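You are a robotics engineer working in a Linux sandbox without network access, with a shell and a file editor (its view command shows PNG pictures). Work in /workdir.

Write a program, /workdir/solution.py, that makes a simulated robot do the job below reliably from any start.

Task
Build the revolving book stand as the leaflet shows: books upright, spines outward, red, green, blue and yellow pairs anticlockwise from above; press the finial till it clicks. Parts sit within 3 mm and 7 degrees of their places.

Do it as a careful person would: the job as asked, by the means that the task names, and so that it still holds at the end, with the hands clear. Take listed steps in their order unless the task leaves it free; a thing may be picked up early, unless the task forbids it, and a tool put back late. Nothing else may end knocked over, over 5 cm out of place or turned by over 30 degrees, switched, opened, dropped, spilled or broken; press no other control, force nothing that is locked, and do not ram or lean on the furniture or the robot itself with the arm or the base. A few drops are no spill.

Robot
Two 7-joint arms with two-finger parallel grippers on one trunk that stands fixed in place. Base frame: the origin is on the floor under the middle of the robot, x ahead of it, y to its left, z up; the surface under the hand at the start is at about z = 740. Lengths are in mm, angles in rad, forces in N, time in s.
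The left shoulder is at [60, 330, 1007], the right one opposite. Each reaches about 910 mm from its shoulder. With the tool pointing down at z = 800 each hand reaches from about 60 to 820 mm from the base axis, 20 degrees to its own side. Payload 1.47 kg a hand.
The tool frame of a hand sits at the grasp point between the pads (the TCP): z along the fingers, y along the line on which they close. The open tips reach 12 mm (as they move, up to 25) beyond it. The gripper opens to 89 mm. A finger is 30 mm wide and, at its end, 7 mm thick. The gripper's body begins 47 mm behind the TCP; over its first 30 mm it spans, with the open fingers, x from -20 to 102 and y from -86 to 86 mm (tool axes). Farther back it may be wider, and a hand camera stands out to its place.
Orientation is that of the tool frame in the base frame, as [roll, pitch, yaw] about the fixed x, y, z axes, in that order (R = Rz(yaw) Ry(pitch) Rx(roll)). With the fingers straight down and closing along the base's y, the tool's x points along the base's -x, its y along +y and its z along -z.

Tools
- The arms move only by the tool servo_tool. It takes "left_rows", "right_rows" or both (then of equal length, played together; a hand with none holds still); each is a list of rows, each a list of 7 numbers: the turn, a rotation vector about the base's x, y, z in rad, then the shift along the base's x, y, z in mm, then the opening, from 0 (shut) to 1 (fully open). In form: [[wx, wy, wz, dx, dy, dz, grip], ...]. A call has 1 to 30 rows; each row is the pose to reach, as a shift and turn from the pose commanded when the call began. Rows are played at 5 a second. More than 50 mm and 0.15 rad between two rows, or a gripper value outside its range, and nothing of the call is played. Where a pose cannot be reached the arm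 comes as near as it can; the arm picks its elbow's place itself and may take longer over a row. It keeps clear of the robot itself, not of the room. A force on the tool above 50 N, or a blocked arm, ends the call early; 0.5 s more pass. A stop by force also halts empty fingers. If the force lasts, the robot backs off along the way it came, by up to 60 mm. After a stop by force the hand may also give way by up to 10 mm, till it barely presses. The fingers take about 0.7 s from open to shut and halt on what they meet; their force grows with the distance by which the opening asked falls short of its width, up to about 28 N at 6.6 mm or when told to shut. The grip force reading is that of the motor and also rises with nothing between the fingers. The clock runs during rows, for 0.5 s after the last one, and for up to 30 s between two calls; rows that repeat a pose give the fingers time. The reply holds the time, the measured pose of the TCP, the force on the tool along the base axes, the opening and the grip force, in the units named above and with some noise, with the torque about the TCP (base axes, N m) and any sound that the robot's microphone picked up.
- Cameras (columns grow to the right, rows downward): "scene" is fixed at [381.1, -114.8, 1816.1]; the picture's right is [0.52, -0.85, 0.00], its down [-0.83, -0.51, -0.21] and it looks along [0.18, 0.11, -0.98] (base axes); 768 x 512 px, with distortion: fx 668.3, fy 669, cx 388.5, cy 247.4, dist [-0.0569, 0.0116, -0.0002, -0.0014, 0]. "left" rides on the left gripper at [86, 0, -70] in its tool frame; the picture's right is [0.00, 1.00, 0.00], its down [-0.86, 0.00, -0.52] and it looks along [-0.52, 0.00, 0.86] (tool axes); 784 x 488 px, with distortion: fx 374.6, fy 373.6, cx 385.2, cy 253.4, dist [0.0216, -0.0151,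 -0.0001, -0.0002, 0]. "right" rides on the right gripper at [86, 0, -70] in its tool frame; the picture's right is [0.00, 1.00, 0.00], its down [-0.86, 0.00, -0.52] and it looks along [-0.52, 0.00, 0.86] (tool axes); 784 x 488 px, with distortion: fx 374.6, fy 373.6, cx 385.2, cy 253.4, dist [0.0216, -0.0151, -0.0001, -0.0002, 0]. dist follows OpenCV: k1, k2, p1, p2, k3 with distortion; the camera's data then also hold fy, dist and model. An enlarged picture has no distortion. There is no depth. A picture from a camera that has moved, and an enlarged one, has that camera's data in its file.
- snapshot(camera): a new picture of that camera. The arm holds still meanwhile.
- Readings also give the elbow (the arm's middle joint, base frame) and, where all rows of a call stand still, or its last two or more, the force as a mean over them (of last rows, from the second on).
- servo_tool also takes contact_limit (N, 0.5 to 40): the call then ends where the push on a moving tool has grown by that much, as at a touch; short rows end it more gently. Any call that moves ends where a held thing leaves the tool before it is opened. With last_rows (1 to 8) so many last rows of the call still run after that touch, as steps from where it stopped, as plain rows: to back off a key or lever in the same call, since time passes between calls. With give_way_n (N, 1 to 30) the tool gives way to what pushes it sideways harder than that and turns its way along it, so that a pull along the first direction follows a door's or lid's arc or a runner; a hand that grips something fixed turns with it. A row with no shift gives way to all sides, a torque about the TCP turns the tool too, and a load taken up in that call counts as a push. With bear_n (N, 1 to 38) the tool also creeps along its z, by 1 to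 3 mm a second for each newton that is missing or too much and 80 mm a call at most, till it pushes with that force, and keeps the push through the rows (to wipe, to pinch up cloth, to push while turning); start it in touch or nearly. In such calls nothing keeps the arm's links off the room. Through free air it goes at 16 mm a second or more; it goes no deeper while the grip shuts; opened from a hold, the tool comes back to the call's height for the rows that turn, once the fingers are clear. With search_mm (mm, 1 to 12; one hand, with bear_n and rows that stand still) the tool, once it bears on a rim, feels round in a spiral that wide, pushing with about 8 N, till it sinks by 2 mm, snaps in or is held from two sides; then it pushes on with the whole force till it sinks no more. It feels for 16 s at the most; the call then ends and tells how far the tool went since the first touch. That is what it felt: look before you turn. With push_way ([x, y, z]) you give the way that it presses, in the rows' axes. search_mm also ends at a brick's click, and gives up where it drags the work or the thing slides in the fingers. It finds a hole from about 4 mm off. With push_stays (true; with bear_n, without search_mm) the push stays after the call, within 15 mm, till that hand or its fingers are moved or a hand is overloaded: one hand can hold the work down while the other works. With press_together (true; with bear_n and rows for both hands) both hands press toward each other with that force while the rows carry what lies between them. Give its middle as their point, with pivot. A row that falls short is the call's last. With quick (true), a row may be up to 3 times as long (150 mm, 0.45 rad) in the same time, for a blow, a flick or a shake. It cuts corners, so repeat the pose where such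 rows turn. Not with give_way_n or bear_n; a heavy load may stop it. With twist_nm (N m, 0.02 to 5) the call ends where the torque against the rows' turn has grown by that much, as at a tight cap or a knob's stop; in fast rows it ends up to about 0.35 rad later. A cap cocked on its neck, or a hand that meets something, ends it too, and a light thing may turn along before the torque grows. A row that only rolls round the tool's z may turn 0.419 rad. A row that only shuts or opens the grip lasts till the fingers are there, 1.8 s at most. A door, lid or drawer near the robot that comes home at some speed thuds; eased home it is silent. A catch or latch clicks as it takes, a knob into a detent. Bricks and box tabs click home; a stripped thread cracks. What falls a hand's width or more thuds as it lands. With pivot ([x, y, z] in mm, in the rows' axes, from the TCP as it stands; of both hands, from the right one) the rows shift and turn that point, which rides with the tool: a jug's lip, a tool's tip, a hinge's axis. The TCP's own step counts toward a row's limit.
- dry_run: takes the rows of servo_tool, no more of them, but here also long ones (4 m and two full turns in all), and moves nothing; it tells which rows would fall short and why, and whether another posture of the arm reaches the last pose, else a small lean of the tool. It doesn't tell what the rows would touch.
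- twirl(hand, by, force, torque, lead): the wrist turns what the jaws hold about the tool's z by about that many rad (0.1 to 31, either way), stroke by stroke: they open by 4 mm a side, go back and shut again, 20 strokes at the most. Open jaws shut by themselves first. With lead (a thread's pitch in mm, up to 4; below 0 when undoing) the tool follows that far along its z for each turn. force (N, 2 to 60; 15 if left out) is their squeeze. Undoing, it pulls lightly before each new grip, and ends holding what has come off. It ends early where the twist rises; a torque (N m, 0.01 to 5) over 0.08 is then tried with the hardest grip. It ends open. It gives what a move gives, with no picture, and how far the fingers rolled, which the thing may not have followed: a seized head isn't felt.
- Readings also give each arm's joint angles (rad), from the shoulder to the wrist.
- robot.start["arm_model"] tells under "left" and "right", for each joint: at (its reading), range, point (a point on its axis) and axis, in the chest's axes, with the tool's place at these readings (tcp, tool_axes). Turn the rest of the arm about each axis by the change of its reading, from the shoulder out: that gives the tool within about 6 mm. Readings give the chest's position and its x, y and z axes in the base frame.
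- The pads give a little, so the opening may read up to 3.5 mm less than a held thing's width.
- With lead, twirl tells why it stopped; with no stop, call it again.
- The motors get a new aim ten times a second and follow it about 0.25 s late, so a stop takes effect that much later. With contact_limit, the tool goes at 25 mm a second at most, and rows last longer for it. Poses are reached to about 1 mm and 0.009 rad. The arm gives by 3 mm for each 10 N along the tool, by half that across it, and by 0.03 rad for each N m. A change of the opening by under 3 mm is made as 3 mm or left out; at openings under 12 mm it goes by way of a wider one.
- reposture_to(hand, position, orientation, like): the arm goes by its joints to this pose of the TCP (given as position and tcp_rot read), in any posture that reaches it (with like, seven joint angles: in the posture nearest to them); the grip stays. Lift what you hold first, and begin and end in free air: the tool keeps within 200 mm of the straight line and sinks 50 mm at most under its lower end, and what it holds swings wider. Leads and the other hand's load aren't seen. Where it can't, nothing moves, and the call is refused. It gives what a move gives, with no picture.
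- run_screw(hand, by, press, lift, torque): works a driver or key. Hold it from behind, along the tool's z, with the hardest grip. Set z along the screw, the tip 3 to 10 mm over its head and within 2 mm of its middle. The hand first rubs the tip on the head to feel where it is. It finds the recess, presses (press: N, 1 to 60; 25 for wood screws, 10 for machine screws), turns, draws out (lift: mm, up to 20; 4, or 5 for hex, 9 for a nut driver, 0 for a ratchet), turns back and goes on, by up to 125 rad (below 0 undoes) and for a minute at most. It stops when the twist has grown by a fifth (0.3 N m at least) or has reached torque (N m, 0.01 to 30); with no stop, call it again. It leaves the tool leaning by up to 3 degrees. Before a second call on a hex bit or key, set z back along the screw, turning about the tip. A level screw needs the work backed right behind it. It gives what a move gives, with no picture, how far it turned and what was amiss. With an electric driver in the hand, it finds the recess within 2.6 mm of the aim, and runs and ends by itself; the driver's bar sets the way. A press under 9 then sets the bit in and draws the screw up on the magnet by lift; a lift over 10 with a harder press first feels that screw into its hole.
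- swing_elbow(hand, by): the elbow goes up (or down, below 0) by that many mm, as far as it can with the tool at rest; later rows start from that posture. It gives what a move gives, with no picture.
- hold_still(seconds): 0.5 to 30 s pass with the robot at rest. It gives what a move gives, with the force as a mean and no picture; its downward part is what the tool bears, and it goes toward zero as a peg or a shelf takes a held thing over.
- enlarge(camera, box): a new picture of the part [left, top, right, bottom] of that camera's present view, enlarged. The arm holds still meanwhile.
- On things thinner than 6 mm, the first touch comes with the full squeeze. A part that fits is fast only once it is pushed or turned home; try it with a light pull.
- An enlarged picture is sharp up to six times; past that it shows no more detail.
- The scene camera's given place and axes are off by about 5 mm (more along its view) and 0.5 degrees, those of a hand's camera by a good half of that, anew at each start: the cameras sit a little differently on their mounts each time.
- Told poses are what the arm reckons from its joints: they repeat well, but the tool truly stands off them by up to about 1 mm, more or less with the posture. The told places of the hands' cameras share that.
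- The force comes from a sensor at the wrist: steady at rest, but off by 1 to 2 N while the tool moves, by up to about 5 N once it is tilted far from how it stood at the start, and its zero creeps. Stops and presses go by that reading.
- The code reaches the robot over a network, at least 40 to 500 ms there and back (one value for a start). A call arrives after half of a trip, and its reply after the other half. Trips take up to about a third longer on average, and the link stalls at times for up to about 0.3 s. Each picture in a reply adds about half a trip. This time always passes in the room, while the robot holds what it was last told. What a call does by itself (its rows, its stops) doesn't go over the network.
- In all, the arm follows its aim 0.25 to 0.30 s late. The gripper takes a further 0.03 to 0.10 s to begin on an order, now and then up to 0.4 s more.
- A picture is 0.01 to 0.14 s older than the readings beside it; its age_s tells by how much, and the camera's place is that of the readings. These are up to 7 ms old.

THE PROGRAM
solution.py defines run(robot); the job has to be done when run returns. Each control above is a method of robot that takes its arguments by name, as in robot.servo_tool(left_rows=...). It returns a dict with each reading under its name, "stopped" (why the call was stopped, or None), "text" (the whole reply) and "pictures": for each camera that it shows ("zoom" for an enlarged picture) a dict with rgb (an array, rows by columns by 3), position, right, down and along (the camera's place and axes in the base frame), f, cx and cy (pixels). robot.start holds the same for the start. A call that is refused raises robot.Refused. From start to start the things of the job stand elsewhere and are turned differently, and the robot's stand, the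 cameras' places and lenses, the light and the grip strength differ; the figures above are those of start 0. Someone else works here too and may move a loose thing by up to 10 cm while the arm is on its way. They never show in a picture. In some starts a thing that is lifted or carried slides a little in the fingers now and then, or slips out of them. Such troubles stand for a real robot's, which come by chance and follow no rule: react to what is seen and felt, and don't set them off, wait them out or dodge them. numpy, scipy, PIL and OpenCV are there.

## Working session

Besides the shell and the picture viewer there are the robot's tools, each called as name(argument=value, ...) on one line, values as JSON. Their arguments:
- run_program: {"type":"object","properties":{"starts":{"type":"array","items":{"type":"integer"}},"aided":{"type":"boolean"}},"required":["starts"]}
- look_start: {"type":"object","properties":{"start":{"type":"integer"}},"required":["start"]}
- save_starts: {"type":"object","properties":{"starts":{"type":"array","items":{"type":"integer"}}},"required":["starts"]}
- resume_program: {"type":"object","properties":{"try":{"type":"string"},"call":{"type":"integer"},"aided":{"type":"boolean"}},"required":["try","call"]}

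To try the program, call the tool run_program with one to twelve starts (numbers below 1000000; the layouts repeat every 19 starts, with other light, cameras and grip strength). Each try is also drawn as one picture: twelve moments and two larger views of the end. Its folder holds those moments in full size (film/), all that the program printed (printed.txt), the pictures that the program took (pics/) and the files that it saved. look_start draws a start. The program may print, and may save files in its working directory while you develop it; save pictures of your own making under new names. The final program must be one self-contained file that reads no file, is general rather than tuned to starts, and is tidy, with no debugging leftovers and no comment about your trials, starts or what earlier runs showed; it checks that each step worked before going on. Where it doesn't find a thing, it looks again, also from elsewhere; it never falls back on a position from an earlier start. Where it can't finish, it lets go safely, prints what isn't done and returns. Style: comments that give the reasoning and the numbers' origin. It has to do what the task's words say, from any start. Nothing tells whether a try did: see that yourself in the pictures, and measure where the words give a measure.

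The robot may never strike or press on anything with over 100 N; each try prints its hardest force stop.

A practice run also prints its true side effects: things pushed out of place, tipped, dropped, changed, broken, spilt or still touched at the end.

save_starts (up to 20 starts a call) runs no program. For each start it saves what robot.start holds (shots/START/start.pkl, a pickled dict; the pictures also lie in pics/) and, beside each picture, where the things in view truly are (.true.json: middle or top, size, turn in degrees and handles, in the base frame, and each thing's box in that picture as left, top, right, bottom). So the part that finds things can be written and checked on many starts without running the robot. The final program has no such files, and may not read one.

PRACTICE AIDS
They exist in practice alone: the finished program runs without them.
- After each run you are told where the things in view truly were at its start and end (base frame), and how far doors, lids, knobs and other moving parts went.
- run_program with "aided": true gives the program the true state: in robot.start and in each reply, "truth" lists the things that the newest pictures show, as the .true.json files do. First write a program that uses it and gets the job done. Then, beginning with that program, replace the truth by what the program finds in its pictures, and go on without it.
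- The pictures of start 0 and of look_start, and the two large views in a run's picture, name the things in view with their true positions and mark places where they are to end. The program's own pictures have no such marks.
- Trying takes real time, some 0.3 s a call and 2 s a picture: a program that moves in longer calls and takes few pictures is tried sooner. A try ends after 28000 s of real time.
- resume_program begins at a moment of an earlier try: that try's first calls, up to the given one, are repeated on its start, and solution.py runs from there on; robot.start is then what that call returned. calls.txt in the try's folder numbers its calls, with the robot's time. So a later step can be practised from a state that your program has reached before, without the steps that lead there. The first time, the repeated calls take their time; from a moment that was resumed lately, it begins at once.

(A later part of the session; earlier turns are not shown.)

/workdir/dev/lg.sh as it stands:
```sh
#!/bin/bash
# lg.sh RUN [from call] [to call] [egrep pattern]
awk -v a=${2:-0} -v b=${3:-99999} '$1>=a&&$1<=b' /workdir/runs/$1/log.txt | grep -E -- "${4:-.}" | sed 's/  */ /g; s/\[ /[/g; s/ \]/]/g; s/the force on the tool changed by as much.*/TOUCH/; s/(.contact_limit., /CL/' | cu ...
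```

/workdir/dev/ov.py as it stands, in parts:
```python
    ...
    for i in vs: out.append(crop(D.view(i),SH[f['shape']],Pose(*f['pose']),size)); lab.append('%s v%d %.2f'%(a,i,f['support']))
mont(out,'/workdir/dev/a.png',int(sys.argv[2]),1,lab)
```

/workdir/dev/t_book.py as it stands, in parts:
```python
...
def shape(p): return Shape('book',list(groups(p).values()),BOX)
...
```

```bash
cd /workdir && cat src/40_job.py
```

```text
# ---------------------------------------------------------------------------------------------
# The leaflet's steps.
# ---------------------------------------------------------------------------------------------

ATTEMPTS = 12


def next_offset(misses, offset, pushed, pitch):
    """Where to aim after a miss. A tapered lead-in pushes the load toward its hole, so such a push
    is followed, twice at most. Else the aims spread outward evenly, as a sunflower's seeds lie."""
    if 0.5 < norm(pushed[:2]) < 2 and misses % 3:
        return offset + 1.5 * at_height(pushed, 0)
    return pitch * np.sqrt(misses) * turn_z(2.4 * misses)[:, 0]


def leanings(thing):
    """A part's pose and, for a partition, the two that the play in its slot allows."""
    leans = (0, -0.07, 0.07) if thing.shape is PARTITION else (0,)
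    return [nudged(thing.pose, [0, 0, 0, lean, 0, 0], UP * SLOT_DEPTH / 2) for lean in leans]


class Job(Bench):
    """Each step starts from what is seen to be there, so it can be repeated after a mishap."""

    def __init__(self, robot):
        super().__init__(robot)
        self.flaws = {}
        # A picture with nothing usable in it may only fail deep in the arithmetic.
        self.troubles = Trouble, robot.Refused, ValueError, IndexError, cv2.error

    def steps(self):
        left, right = self.left, self.right
        # Side 2 faces the robot, as the red pair faces the reader in the leaflet.
        books = [(f"{cover} book {number + 1}", cover, seat)
                 for side, cover in enumerate(PAIRS) for number, seat in enumerate(BOOK_SEATS[(side + 2) % 4])]
        return [("looking the kit over", left, self.look_over),
                ("the foot", left, self.site_foot),
                ("the bearing ring", left, self.fit_ring),
                ("the lower deck", left, self.fit_lower_deck),
                ("setting up the right camera", right, self.set_up_right),
                *[(f"partition {side + 1}", left, partial(self.fit_partition, side)) for side in range(4)],
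                *[(f"post {side + 1}", right, partial(self.fit_post, side)) for side in range(4)],
                *[(book[0], right, partial(self.fit_book, *book)) for book in books],
                ("checking the posts", right, self.check_posts),
                *[(f"checking {book[0]}", right, partial(self.fit_book, *book)) for book in reversed(books)],
                *[(f"checking partition {side + 1}", left, partial(self.right_partition, side)) for side in range(4)],
                ("the top deck", left, self.fit_top_deck),
                ("the finial", left, self.fit_finial)]

    def work(self, steps):
        for done, step in enumerate(steps):
            if not self.attempt(*step):
                print("Not done:", ", ".join(name for name, _, _ in steps[done:]))
                break
        for flaw in self.flaws.values():
            print("Not right:", flaw)
        for hand in (self.left, self.right):
            for action in (self.free, self.let_go, self.park):
                try:
                    action(hand)
                except self.troubles as trouble:
                    print(f"clearing the {hand.side} hand: {trouble}")

    def attempt(self, name, hand, step):
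        """Does a step; after any trouble it frees the hand, looks afresh and tries again."""
        self.hints, self.tried, self.doubted = [], [], []
        place = None
        for attempt in range(ATTEMPTS):
            idle = None
            try:
                if attempt and self.table:
                    self.recover(hand, place, attempt)
                self.use(hand)
                idle = hand.aim
                step()
                return True
            except self.troubles as trouble:
                print(f"{name}, attempt {attempt + 1}: {trouble}")
                self.tried += [self.trying] if self.trying else []
                self.trying = None
                if not attempt or idle not in (None, hand.aim):
                    place = self.working.pose.p
        return False

    def recover(self, hand, place, attempt):
        """Looks where the trouble arose, and over ever more of the table while a part is missing."""
        self.free(self.working)
        self.use(hand)
        self.look_round(hand, place, attempt)
        for looker in (hand, self.left if hand is self.right else self.right):
            if self.lacks(hand):
                self.survey(looker, attempt)

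    def free(self, hand):
        """Puts a load back where it came from. After a slip the fingers may have shut on the spindle."""
        if hand.thing:
            self.set_down(hand, hand.thing.home)
        elif hand.opening > hand.asked_opening + 3:
            hand.set_opening(hand.opening + 9)

    def let_go(self, hand):
        """The last resort: lowers a load where it is until it rests."""
        if hand.thing:
            hand.lower(TABLE)
            hand.release()

    def wanted(self, shape, cover=None, ease=lambda thing: 0):
        """A loose part of a kind: one that has fallen beside the stand, where it may be in the way,
        or else the easiest."""
        found = self.loose_ones(shape, cover)
        if not found:
            raise Trouble(f"no {Thing(shape, None, cover)} is in sight")
        return max(found, key=lambda thing: (norm((thing.middle - self.spindle)[:2]) < 150, ease(thing)))

    def arrived(self, shape, goal, cover=None, within=(3, 3, 4)):
        """A loose part that is at its place already, as when it slipped on the last stretch."""
        self.hints.append(Thing(shape, goal))
        return next((thing for thing in self.loose_ones(shape, cover) if thing.pose.R[2, 2] > 0.995
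                     and (abs(goal.inverse()(thing.pose.p)) < within).all()), None)

    def leave(self, hand, goal):
        """Lets go, and looks whether the part sits within 3 mm of its place. It may lean in its socket,
        or stand on the socket's rim, which takes two views to tell."""
        thing = hand.thing
        hand.release()
        hand.rise(CROSSING + 30 * (thing.shape is TOP_DECK))
        thing.pose = goal
        views = [hand.look(thing.cloud)]
        hand.go(hand.beside(hand.aim, 45))
        views.append(hand.look(thing.cloud))
        fits = [self.fit(thing, views, 0.5, 0.5, 0.015, 0.015, guess) for guess in leanings(thing)]
        fits.append(self.fit(thing, views, 1.5, 0.5, 0.015, 0.015, goal.shifted(UP * SLOT_DEPTH)))
        fit = max(fits, key=lambda fit: fit.support)
        thing.pose = fit.pose
        if fit.support < FAINT or norm(fit.pose.p - goal.p) > 3:
            raise Trouble(f"the {thing} does not sit in its place")

    def build_in(self, thing, seat=None):
        self.loose.remove(thing)
        self.built.append(thing)
        thing.seat = seat

    def look_over(self):
        for hand in (self.right, self.left):
            if not self.overviews[hand.side]:
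                self.survey(hand)
        self.loose = [thing for thing in self.loose if thing.shape in PARTS_OF["right"]]
        deck = spot_lower_deck(self.overviews["left"], self.table)
        self.calibrate_on(self.left, deck)
        self.loose.append(deck)
        self.review(self.left)

    def set_up_right(self):
        self.calibrate_on(self.right, self.deck)
        self.loose = [thing for thing in self.loose if thing.shape in PARTS_OF["left"]]
        # A part that has been overlooked could be knocked over on the way to its neighbour.
        for attempt in range(3):
            self.survey(self.right, attempt)
            if not self.lacks(self.right):
                break

    # ----- Parts that go over the spindle -----

    def site_foot(self):
        """The foot stays where it is if both arms reach all round it, nothing tall is near and it
        does not hem the finial in; else it goes to the nearest bare spot where that holds."""
        foot = self.wanted(FOOT)
        places, bare = self.spots(foot)
        places = np.vstack([foot.pose.p, places[bare > 76]])
        lack = self.awkwardness(places, foot)
        for finial in self.loose_ones(FINIAL):
            if not self.rate_grasps(self.left, any_grasps(finial), self.obstacles(finial), 3):
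                lack += np.maximum(115 - distances(places, finial.middle[None]), 0)
        best = np.argmin(lack + 0.02 * distances(places, places[:1]) + 5 * (np.arange(len(places)) > 0))
        if best:
            hand = self.fetcher(self.left, foot)
            self.take(hand, foot)
            self.set_down(hand, upright(places[best], foot.pose.yaw))
            for ring in self.loose_ones(RING):
                if norm(ring.pose.p - places[0]) < 30:
                    ring.pose = ring.pose.shifted(places[best] - places[0])

    def see_foot(self, hand, yaw, aside):
        """Finds the spindle, with the load held so far aside as not to hide the foot."""
        foot = self.wanted(FOOT)
        hand.travel(hand.beside(hand.holding_at(upright(at_height(self.spindle, CROSSING), yaw)), aside))
        fit = self.fit(foot, [hand.look(foot.cloud)], 2.5, 0, 0, 0, upright(self.spindle))
        if fit.support < SEEN:
            self.loose.remove(foot)
            raise Trouble("the foot is not where it was")
        foot.pose = fit.pose

    def thread(self, hand, yaw, z):
        """Lowers the load over the spindle, whose tip is a lead-in of 2 mm, to the height z."""
        thing, offset = hand.thing, np.zeros(3)
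        hand.travel(hand.holding_at(upright(at_height(self.spindle, SPINDLE_TOP + 18), yaw)))
        for count in range(12):
            if count % 3 == 0:
                self.see_load(hand)
                if thing.shape is FINIAL:
                    self.see_deck(hand)
            hand.settle(upright(at_height(self.spindle + offset, SPINDLE_TOP + 2.5), yaw))
            before = thing.pose.p
            if self.put(hand, z, 5):
                return
            offset = next_offset(count + 1, offset, thing.pose.p - before, 1.0)
            hand.go(hand.aim.shifted(UP * (SPINDLE_TOP + 8 - thing.pose.p[2])), speed=60)
        raise Trouble(f"the {thing} does not go down the spindle")

    def fit_ring(self):
        self.site_foot()
        hand, height = self.left, TABLE + FOOT_HEIGHT
        if not self.arrived(RING, upright(at_height(self.spindle, height)), within=6):
            ring = self.wanted(RING)
            self.take(hand, ring)
            self.see_foot(hand, ring.pose.yaw, 0)
            # The spindle nears the palm 68 mm down; from there the ring slides the rest by itself.
            self.thread(hand, ring.pose.yaw, SPINDLE_TOP - 66)
            self.leave(hand, upright(at_height(self.spindle, height)))

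    def fit_lower_deck(self):
        hand, foot, deck = self.left, self.wanted(FOOT), self.wanted(LOWER_DECK)
        if not self.arrived(LOWER_DECK, upright(at_height(self.spindle, DECK_SEAT))):
            self.fit_ring()
            # The stand would cover, or bar the gripper from, a finial that lies close by.
            finial = self.wanted(FINIAL)
            if norm((finial.middle - self.spindle)[:2]) < 175:
                self.take(hand, finial, any_grasps)
                self.set_aside(hand)
            self.take(hand, deck)
            self.see_foot(hand, 0.0, 175)
            self.thread(hand, 0.0, DECK_SEAT)
            self.leave(hand, upright(at_height(self.spindle, DECK_SEAT)))
        self.deck = deck
        self.loose = [thing for thing in self.loose if thing.shape not in (FOOT, RING, LOWER_DECK)]
        self.built = [foot, Thing(RING, foot.pose.shifted(UP * FOOT_HEIGHT)), deck]

    def fit_top_deck(self):
        hand, top = self.left, self.wanted(TOP_DECK)
        if not self.arrived(TOP_DECK, upright(at_height(self.spindle, TOP_SEAT), self.deck.pose.yaw)):
            # The top deck will hide the stand, so this hand measures it beforehand.
            hand.travel(tool_pose(at_height(self.spindle, 980), hand.bearing(self.spindle)), opening=FULL_OPENING)
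            self.see_deck(hand)
            self.take(hand, top)
            yaw = top.pose.yaw + wrap(self.deck.pose.yaw - top.pose.yaw, PI / 2)
            self.thread(hand, yaw, TOP_SEAT)
            self.leave(hand, upright(at_height(self.spindle, TOP_SEAT), yaw))
        for thing in self.built:
            thing.seat = top.pose.inverse() @ thing.pose
        self.build_in(top)
        self.deck = top

    def fit_finial(self):
        hand, goal = self.left, upright(at_height(self.spindle, FINIAL_SEAT))
        if any(finial.top < SPINDLE_TOP + 8 for finial in self.loose_ones(FINIAL)) or not self.see_finial(hand, goal):
            self.take(hand, self.wanted(FINIAL))
            hand.clicked = False
            # A tilted hand clears the top deck only across the middle of a side.
            yaws = self.deck.pose.yaw - heading_of(hand.holding_at(goal)) + np.arange(4) * PI / 2
            self.thread(hand, self.easiest(hand, [upright(goal.p + UP * 20, yaw) for yaw in yaws]).yaw, SPINDLE_TOP - 7)
            hand.release(50)
            if not self.see_finial(hand, goal):
                raise Trouble("the finial is not on the spindle")
        self.press_finial(hand)
        if not (hand.clicked and self.see_finial(hand, goal)):
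            raise Trouble("the finial has not clicked home")

    def see_finial(self, hand, goal):
        """Goes above the spindle; True if the finial stands on it."""
        hand.rise(SPINDLE_TOP + 45)
        hand.travel(tool_pose(at_height(goal.p, SPINDLE_TOP + 70), hand.bearing(goal.p)), opening=50)
        return best_fit(FINIAL, goal, [hand.look(goal(FINIAL.cloud))], np.array([1, 1, 2, 0.02, 0.02, 0])).support > 0.6

    def press_finial(self, hand):
        """Presses with the shut fingertips, about 4 N harder at each step, until the click is heard.
        The arm bends sideways under the push, so it is steered not to drag the stand along."""
        hand.set_opening(0)
        above, idle = hand.aim, hand.force
        hand.feel(above.shifted(-UP * 18), 25, 4)
        hand.feel(above.shifted(-UP * 32), 7, 4)
        for _ in range(16):
            push = hand.force - idle
            if hand.clicked or push[2] > 37:
                break
            hand.play(hand.leg(hand.aim, hand.aim.shifted(at_height(0.15 * push, -2)), 4))
        hand.go(above, speed=60)

    # ----- Parts that stand on the lower deck -----

    def easiest(self, hand, goals):
        """Of like goals the one with room for the hand, the camera outward and the wrist at ease."""
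        points, rated = self.obstacles(hand.thing), []
        for goal in goals:
            tool, outward = hand.holding_at(goal), at_height(goal.p - self.spindle, 0)
            rated.append((min(hand.room(points, tool, hand.grasp.opening), 10) - 0.3 * hand.strain(tool)
                          - tool.R[2, 2] * tool.R[:, 0] @ outward / (norm(outward) + 1), tool))
        return hand.best_of(rated, 5) @ hand.held

    def carry(self, hand, goal):
        """Brings the load above its place on the deck. It goes low and round the stand, on the side
        away from the table's edge, so as not to be carried over the work."""
        end = hand.lifted(hand.holding_at(goal), POST_TIPS + 12)
        start, goal = (complex(*(pose.p - self.spindle)[:2]) for pose in (hand.aim, end))
        if abs(start) < 160 or max(hand.aim.R[2, 2], end.R[2, 2]) > -0.99:
            return hand.travel(end)
        tops = [thing.top for thing in self.others(hand.thing, *self.built)]
        hand.rise(max([TRAY + 70] + tops + [TRAY + shape.size[2] for shape, _ in self.missing()]) + 14)
        first, last = np.angle(start), np.angle(goal)
        if abs(last - first) > 3.4 and abs(last) > 2.4:
            last = first + wrap(last - first)
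        # The way meets and leaves a circle of 160 mm round the spindle along its tangents.
        last = np.clip(first, last - 0.9, last + 0.9)
        first += np.clip(last - first, *np.arccos(160 / abs(start)) * np.array([-1, 1]))
        via = [at_height(self.spindle + 160 * turn_z(angle)[:, 0], hand.aim.p[2])
               for angle in np.linspace(first, last, 8)]
        high = Pose(at_height(via[-1], max(end.p[2], hand.aim.p[2])), end.R)
        hand.go(high, via)
        hand.ease()
        hand.go(end)

    def plug(self, hand, shape, seat, turns, within):
        """Sets a partition or post into its 9 mm deep socket. Sliding it about would only turn the
        deck along, so after a miss it is lifted and tried again a little to one side."""
        thing = self.arrived(shape, self.deck.pose @ seat)
        if not thing:
            thing = self.wanted(shape)
            self.take(hand, thing)
            seat = self.deck.pose.inverse() @ self.easiest(
                hand, [self.deck.pose @ seat @ upright([0, 0, 0], 2 * PI * k / turns) for k in range(turns)])
            self.carry(hand, self.deck.pose @ seat)
            self.see_load(hand)
            self.see_deck(hand)
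            offset, pitch = np.zeros(3), 0.33 if hand.aim.R[2, 2] < -0.99 else 0.8
            for count in range(24):
                if count % 3 == 0:
                    hand.go(hand.holding_at(self.deck.pose @ seat.shifted(at_height(0.1 * seat.p, 26))), speed=120)
                    self.see_load(hand)
                    self.see_deck(hand)
                goal = self.deck.pose @ seat
                hand.settle(goal.shifted(UP * 11 + offset), within)
                before = thing.pose.p
                if self.put(hand, goal.p[2], 7 if count else 4):
                    break
                offset = next_offset(count + 1, offset, thing.pose.p - before, pitch)
                hand.go(hand.aim.shifted(UP * (goal.p[2] + 12 - thing.pose.p[2])))
            else:
                raise Trouble(f"the {thing} does not go into the deck")
            self.leave(hand, goal)
        self.build_in(thing, seat)

    def fit_partition(self, side):
        self.plug(self.left, PARTITION, PARTITION_SEATS[side], 2, 0.35)

    def right_partition(self, side):
        """A partition has so much play in its slot that a jolt can leave its top 6 mm off, and its
        middle nearly 3. The fingers, closed almost onto it, set it up again. It may rock over to
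        either side once more, so each try aims a little further against the lean."""
        hand, name = self.left, f"partition {side + 1}"
        thing = [thing for thing in self.built if thing.shape is PARTITION][side]
        heading, beyond = min((0, PI), key=lambda heading: hand.strain(top_grasp(thing, heading))), 0
        for _ in range(9):
            hand.travel(hand.lifted(top_grasp(thing, heading)), opening=26)
            view = self.see_deck(hand)
            fit = max((self.fit(thing, [view], 0.4, 0.3, 0.008, 0.01, guess) for guess in leanings(thing)),
                      key=lambda fit: fit.support)
            off = (thing.pose.inverse() @ fit.pose)(PARTITION.size * UP)[1]
            if fit.support > SEEN and abs(off) < 2:
                return
            beyond -= 0.7 * np.sign(off)
            # The tips stay 3 mm above the books.
            if hand.feel(top_grasp(thing, heading, higher=19).shifted(beyond * thing.pose.R[:, 1]), 25, 4):
                raise Trouble(f"the fingers met something on their way to {name}")
            hand.set_opening(6.5)
            hand.set_opening(26)
        self.flaws[name] = f"{name} was not seen to stand upright"

    def fit_post(self, side):
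        if not self.built_at(POST, POST_SEATS[side]):
            self.plug(self.right, POST, POST_SEATS[side], 16, 0.6)

    def refit_posts(self):
        for side in range(4):
            self.fit_post(side)

    def check_posts(self):
        self.look_round(self.right, self.spindle)
        self.refit_posts()

    def fit_book(self, name, cover, seat):
        """Brings a book to its seat; if one is there already, sees that it has not been disturbed."""
        hand = self.right
        if self.loose_ones(POST):
            self.refit_posts()
        for book in self.built_at(BOOK, seat):
            self.built.remove(book)
            self.loose.append(book)
        book = self.arrived(BOOK, self.deck.pose @ seat @ Pose([12, 0, 0]), cover, (20, 5, 4))
        if not book or book.pose.angle_to(self.deck.pose @ seat) > 0.25:
            book = self.wanted(BOOK, cover, lambda book: max(
                [-99] + [worth for worth, _ in self.rate_grasps(hand, book_grasps(book), self.obstacles(book))]))
            self.take(hand, book)
            self.shelve(hand, seat @ Pose([BOOK_OUT, 0, 0]))
        off = self.push_book(hand, book, seat)
        self.flaws.pop(name, None)
        if norm(off.p) > 3 or abs(off.yaw) > np.radians(7):
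            self.flaws[name] = f"{name} stands {norm(off.p):.1f} mm and {abs(np.degrees(off.yaw)):.0f} degrees off"
        self.build_in(book, seat @ off)

    def shelve(self, hand, seat):
        """Stands the book in the hand on the deck. It comes down leaning 2 degrees outward, onto the
        deck's edge, so that it settles inward when let go and cannot rock off."""
        self.hints.append(Thing(BOOK, self.deck.pose @ seat))
        seat = nudged(seat, [0, 0, 0, 0, 0.035, 0], BOOK.middle)
        self.carry(hand, self.deck.pose @ seat)
        self.see_load(hand)
        self.see_deck(hand)
        hand.settle(self.deck.pose @ seat.shifted(UP * 92), 1.0)
        if hand.feel(hand.holding_at(self.deck.pose @ seat.shifted(UP * 16)), 25, 4):
            raise Trouble(f"the {hand.thing} met something on its way down")
        self.see_load(hand)
        self.see_deck(hand)
        goal = self.deck.pose @ seat
        for _ in range(4):
            hand.settle(goal.shifted(UP * 5))
            hand.lower(goal.p[2], 3)
            # A book that has sagged in the fingers meanwhile leans the wrong way.
            self.see_load(hand)
            if hand.thing.pose.p[2] < goal.p[2] + 3 and hand.thing.pose.angle_to(goal) < 0.035:
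                hand.release(30)
                return hand.go(hand.aim.shifted(goal.R[:, 0] * 8 + UP * 22), speed=60)
        raise Trouble(f"the {hand.thing} does not go down onto the deck")

    def see_book(self, hand, book, seat):
        """How a book on the deck stands against its seat."""
        was = self.deck.pose.inverse() @ book.pose
        view = self.see_deck(hand)
        guess = self.deck.pose @ upright(at_height(was.p, PLATE), was.yaw)
        fit = self.fit(book, [view], 1.2, 0.2, 0.004, 0.03, guess)
        if fit.support < 0.65:
            fit = max(fit, self.fit(book, [view], 4, 0.2, 0.004, 0.06, guess), key=lambda fit: fit.support)
        if fit.support < SEEN:
            raise Trouble(f"the {book} does not stand on the deck")
        book.pose = fit.pose
        if spine_evidence(book, [view], self.others(book)) < -0.4:
            book.pose = book.pose @ BOOK_REVERSED
            raise Trouble(f"the {book} stands with its spine inward")
        if label_is_low(book, [view], self.others(book)):
            book.turn_by([PI, 0, 0])
            raise Trouble(f"the {book} stands on its head")
        return (self.deck.pose @ seat).inverse() @ book.pose

    def push_book(self, hand, book, seat):
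        """Pushes a book home by its spine, 14 mm above the deck so that it cannot tip. The sides
        of the two fingertips, a little apart, keep it square. Returns how it then stands."""
        opening = 12.0
        tips = tool_pose([25, 0, 14], 0.0, -0.14) @ Pose([15, 0, -tip_reach(opening)])
        hand.travel(hand.lifted(self.deck.pose @ seat @ tips), opening=opening)
        off = self.see_book(hand, book, seat)
        for _ in range(4):
            if off.p[0] < 1.5:
                break
            # The spine follows about half of the tips' sideways travel. A book that needs much
            # steering is pushed halfway, and looked at again.
            goal, aside = self.deck.pose @ seat, off([25, 0, 0])[1]
            out = 12 if off.p[0] > 17 and (abs(aside) > 0.9 or abs(off.yaw) > 0.017) else 0.5
            start = goal @ Pose([off.p[0] + 4, aside, 0]) @ tips
            hand.go(hand.lifted(start, POST_TIPS))
            if hand.feel(start, 25, 5):
                raise Trouble(f"the fingers met something on their way to the {book}")
            hand.feel(goal @ Pose([out, aside - np.clip(1.8 * aside, -4, 4), 0]) @ tips, 15, 6)
            book.pose = goal @ Pose([goal.inverse()((hand.pose @ tips.inverse()).p)[0], 0, 0])
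            hand.go(hand.aim.shifted(goal.R[:, 0] * 8), speed=60)
            hand.rise()
            off = self.see_book(hand, book, seat)
        if off.p[0] > 3:
            raise Trouble(f"the {book} does not go home")
        return off


def run(robot):
    job = Job(robot)
    job.work(job.steps())
```

```bash
cd /workdir && export OMP_NUM_THREADS=1 && W=220 dev/lg.sh 052_start178 255 275 '.' | cut -c1-220 | head -60; cat > dev/ends.py <<'E'
"""ends.py RUN : montage of the last film picture of each try"""
import sys,glob,cv2,numpy as np
ims=[]
for d in sorted(glob.glob('/workdir/runs/'+sys.argv[1]+'*')):
    im=cv2.imread(sorted(glob.glob(d+'/film/*'))[-1]); im=cv2.resize(im,(600,int(600*im.shape[0]/im.shape[1])))
    cv2.putText(im,d.split('start')[1],(5,25),0,0.8,(0,0,255),2); ims.append(im)
while len(ims)%3: ims.append(ims[0]*0)
cv2.imwrite('/workdir/dev/a.png',np.vstack([np.hstack(ims[i:i+3]) for i in range(0,len(ims),3)]))
E
python3 dev/ends.py 052
```

```text
255 438 fit#224 partition [65] s=0.12 [433.49 -97.98 883.22] yaw 179.80 lean [-0.09 -0.35] step [-0.09 -0. 0.1] [0. -0.02 0.]
255 438 fit#225 partition [65] s=0.68 [426.23 -97.97 885.53] yaw 179.80 lean [-0.83 -0.35] step [8.06 0. 2.43] [-0. 0.72 -0.]
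255 438 fit#226 partition [65] s=0.28 [433.42 -97.95 880.66] yaw 179.80 lean [-0.16 -0.35] step [0.06 -0. 0.11] [-0. -0.1 -0.]
255 438 fit#227 partition [65] s=0.52 [432.64 -97.9 877.17] yaw 179.80 lean [-0.69 -0.35] step [1.48 -0. -1.08] [-0. 0.3 -0.]
255 438 fit#228 partition [65] s=0.52 [433.28 -97.87 875.23] yaw 179.80 lean [-0.24 -0.35] step [0.3 -0. 0.12] [-0. -0.32 -0.]
255 438 fit#229 partition [65] s=0.74 [433.28 -97.45 875.23] yaw 179.97 lean [-0.24 -0.72] step [0. 0.07 -0.] [-0.37 -0. 0.16]
255 438 SEE_LOAD partition n 23 moved [0.16 0.43 7.89] [-0.37 -0.13 -0.16]
256 438 fit#230 lower deck [66] s=0.91 [477.51 -110.63 765.16] yaw -0.40 lean [0.1 -0.43] step [0.12 0.65 0.23] [0.2 0.24 -0.13]
257 441 . l ser 5 [-3.6 1.9 -77.8] -> [430.2, -96.1, 892.0] F [0.0, -0.5, -0.3] o 4.80 j357 [0.1 -0.04 -2.26] 
258 441 fit#231 partition [67] s=0.48 [428.9 -95.3 797.26] yaw 179.48 lean [0.33 -0.34] step [0.04 0. 0.] [-0. -0.01 -0.]
258 441 fit#232 partition [67] s=0.76 [425.14 -95.26 797.27] yaw 179.48 lean [2.31 -0.36] step [1.15 -0. -0.08] [-0. -1.99 -0.]
258 441 fit#233 partition [67] s=0.24 [430.25 -95.28 793.17] yaw 179.48 lean [-0.5 -0.34] step [-0.19 -0. -0.08] [-0. 0.24 -0.]
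258 441 fit#234 partition [67] s=0.48 [429.37 -95.29 796.38] yaw 179.48 lean [0.39 -0.35] step [-0.5 0. 0.46] [0. -0.26 0.]
258 441 fit#235 partition [67] s=0.32 [431.48 -95.2 780.77] yaw 179.48 lean [-2.23 -0.33] step [0.93 0. -0.51] [0. 0.23 0.]
258 441 fit#236 partition [67] s=0.70 [428.9 -95.24 797.26] yaw 179.47 lean [0.33 -0.39] step [0. 0. -0.] [-0.04 -0. -0.01]
258 441 SEE_LOAD partition n 23 moved [0.06 0.05 -0.] [-0.04 0.01 0.01]
259 441 fit#237 lower deck [68] s=0.92 [477.9 -110.89 765.31] yaw -0.40 lean [0.16 -0.43] step [0.43 -0.25 0.15] [-0. 0.06 0.]
260 443 . l ser 2 [4.8 -1.5 -14.7] -> [435.1, -97.8, 877.4] F [-0.1, -0.6, -0.1] o 4.80 j357 [0.1 -0.05 -2.26] 
260 443 SETTLE [0.23 0.13 -0.1] yaw -0.17 lean [-0.16 -0.07]
261 445 . l ser 5 [0. 0. -6.9] CL4) -> [435.2, -98.1, 870.6] F [0.1, -0.3, -0.1] o 4.80 j357 [0.1 -0.05 -2.26] 
262 447 . l ser 6 [0. 0. -8.1] CL4) -> [435.3, -98.4, 868.0] F [0.0, 0.1, 0.5] o 4.80 j357 [0.1 -0.05 -2.26] {'stopped': "stopped in row 6 (left hand): TOUCH
262 447 LOWER partition None [433.98 -97.66 773.04] 771.54
263 448 . l ser 1 [0. 0. 0.] -> [435.3, -98.4, 867.9] F [-0.1, -0.5, 0.0] o 16.80 j357 [0.1 -0.05 -2.26] 
264 449 . l ser 3 [0. 0. 78.2] -> [434.6, -98.0, 946.6] F [0.1, -0.4, -0.4] o 16.80 j357 [0.12 -0.05 -2.27] 
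266 451 . l ser 3 [0.2 45. 0.4] -> [435.3, -52.4, 946.3] F [-0.1, -0.3, -0.4] o 16.80 j357 [0.11 -0.03 -2.33] 
267 451 fit#238 partition [69, 70] s=0.44 [433.9 -97.09 771.68] yaw 179.96 lean [0.21 -0.25] step [0.07 -0.18 0.15] [0.19 -0.05 0.36]
267 451 fit#239 partition [69, 70] s=0.33 [434.63 -98.94 772.24] yaw -178.78 lean [0.21 -2.73] step [-0.68 0.73 0.83] [1.71 -0.09 1.63]
267 451 fit#240 partition [69, 70] s=0.27 [434.37 -96.07 771.44] yaw 179.72 lean [0.08 2.48] step [-0.28 -0.52 -0.02] [-1.1 0.1 0.11]
267 451 fit#241 partition [69, 70] s=0.56 [432.74 -97.16 779.76] yaw 179.99 lean [0.2 -0.32] step [1.23 -0.04 -0.78] [0.11 -0.04 0.39]
267 451 PRINT partition 3, attempt 1: the partition does not sit in its place
268 453 . l ser 4 [-37.6 -13.8 13.4] -> [397.6, -66.2, 960.0] F [-0.1, -0.1, -0.2] o 88.80 j357 [0.12 -0.02 -1.91] 
270 457 . l ser 12 [49.8 -24.5 -0.] -> [447.4, -90.7, 959.9] F [-0.1, -0.6, -0.5] o 88.80 j357 [-0.08 0.03 -0.46] 
272 460 . l ser 13 [26.2 49.1 0.] -> [473.5, -42.5, 959.9] F [0.0, -0.4, -0.2] o 88.80 j357 [-0.27 0.09 0.96] 
274 464 . l ser 12 [-47.8 28. 0.] -> [425.7, -13.7, 959.8] F [0.0, -0.6, -0.3] o 88.80 j357 [-0.37 0.05 2.53] 
275 464 fit#242 lower deck [71, 72, 73, 74] s=0.79 [477.61 -110.96 765.18] yaw -0.47 lean [0.26 -0.11] step [-0.2 0.19 -0.14] [-0.32 0.1 -0.07]
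275 464 fit#243 partition [71, 72, 73, 74] s=0.54 [434.49 -96.85 778.76] yaw -179.97 lean [0.45 -0.35] step [-1.94 -0.28 -0.99] [-0.03 -0.25 0.03]
275 464 RESTOCK missing [] 3 post [330. -403. 750.] -0; post [330. -459. 751.] -0; post [330. -291. 751.] 0; post [330. -347. 751.] -0; yellow book [413. -346. 748.] -179; red book [505. -346. 747.] -177; blue book [376.
```

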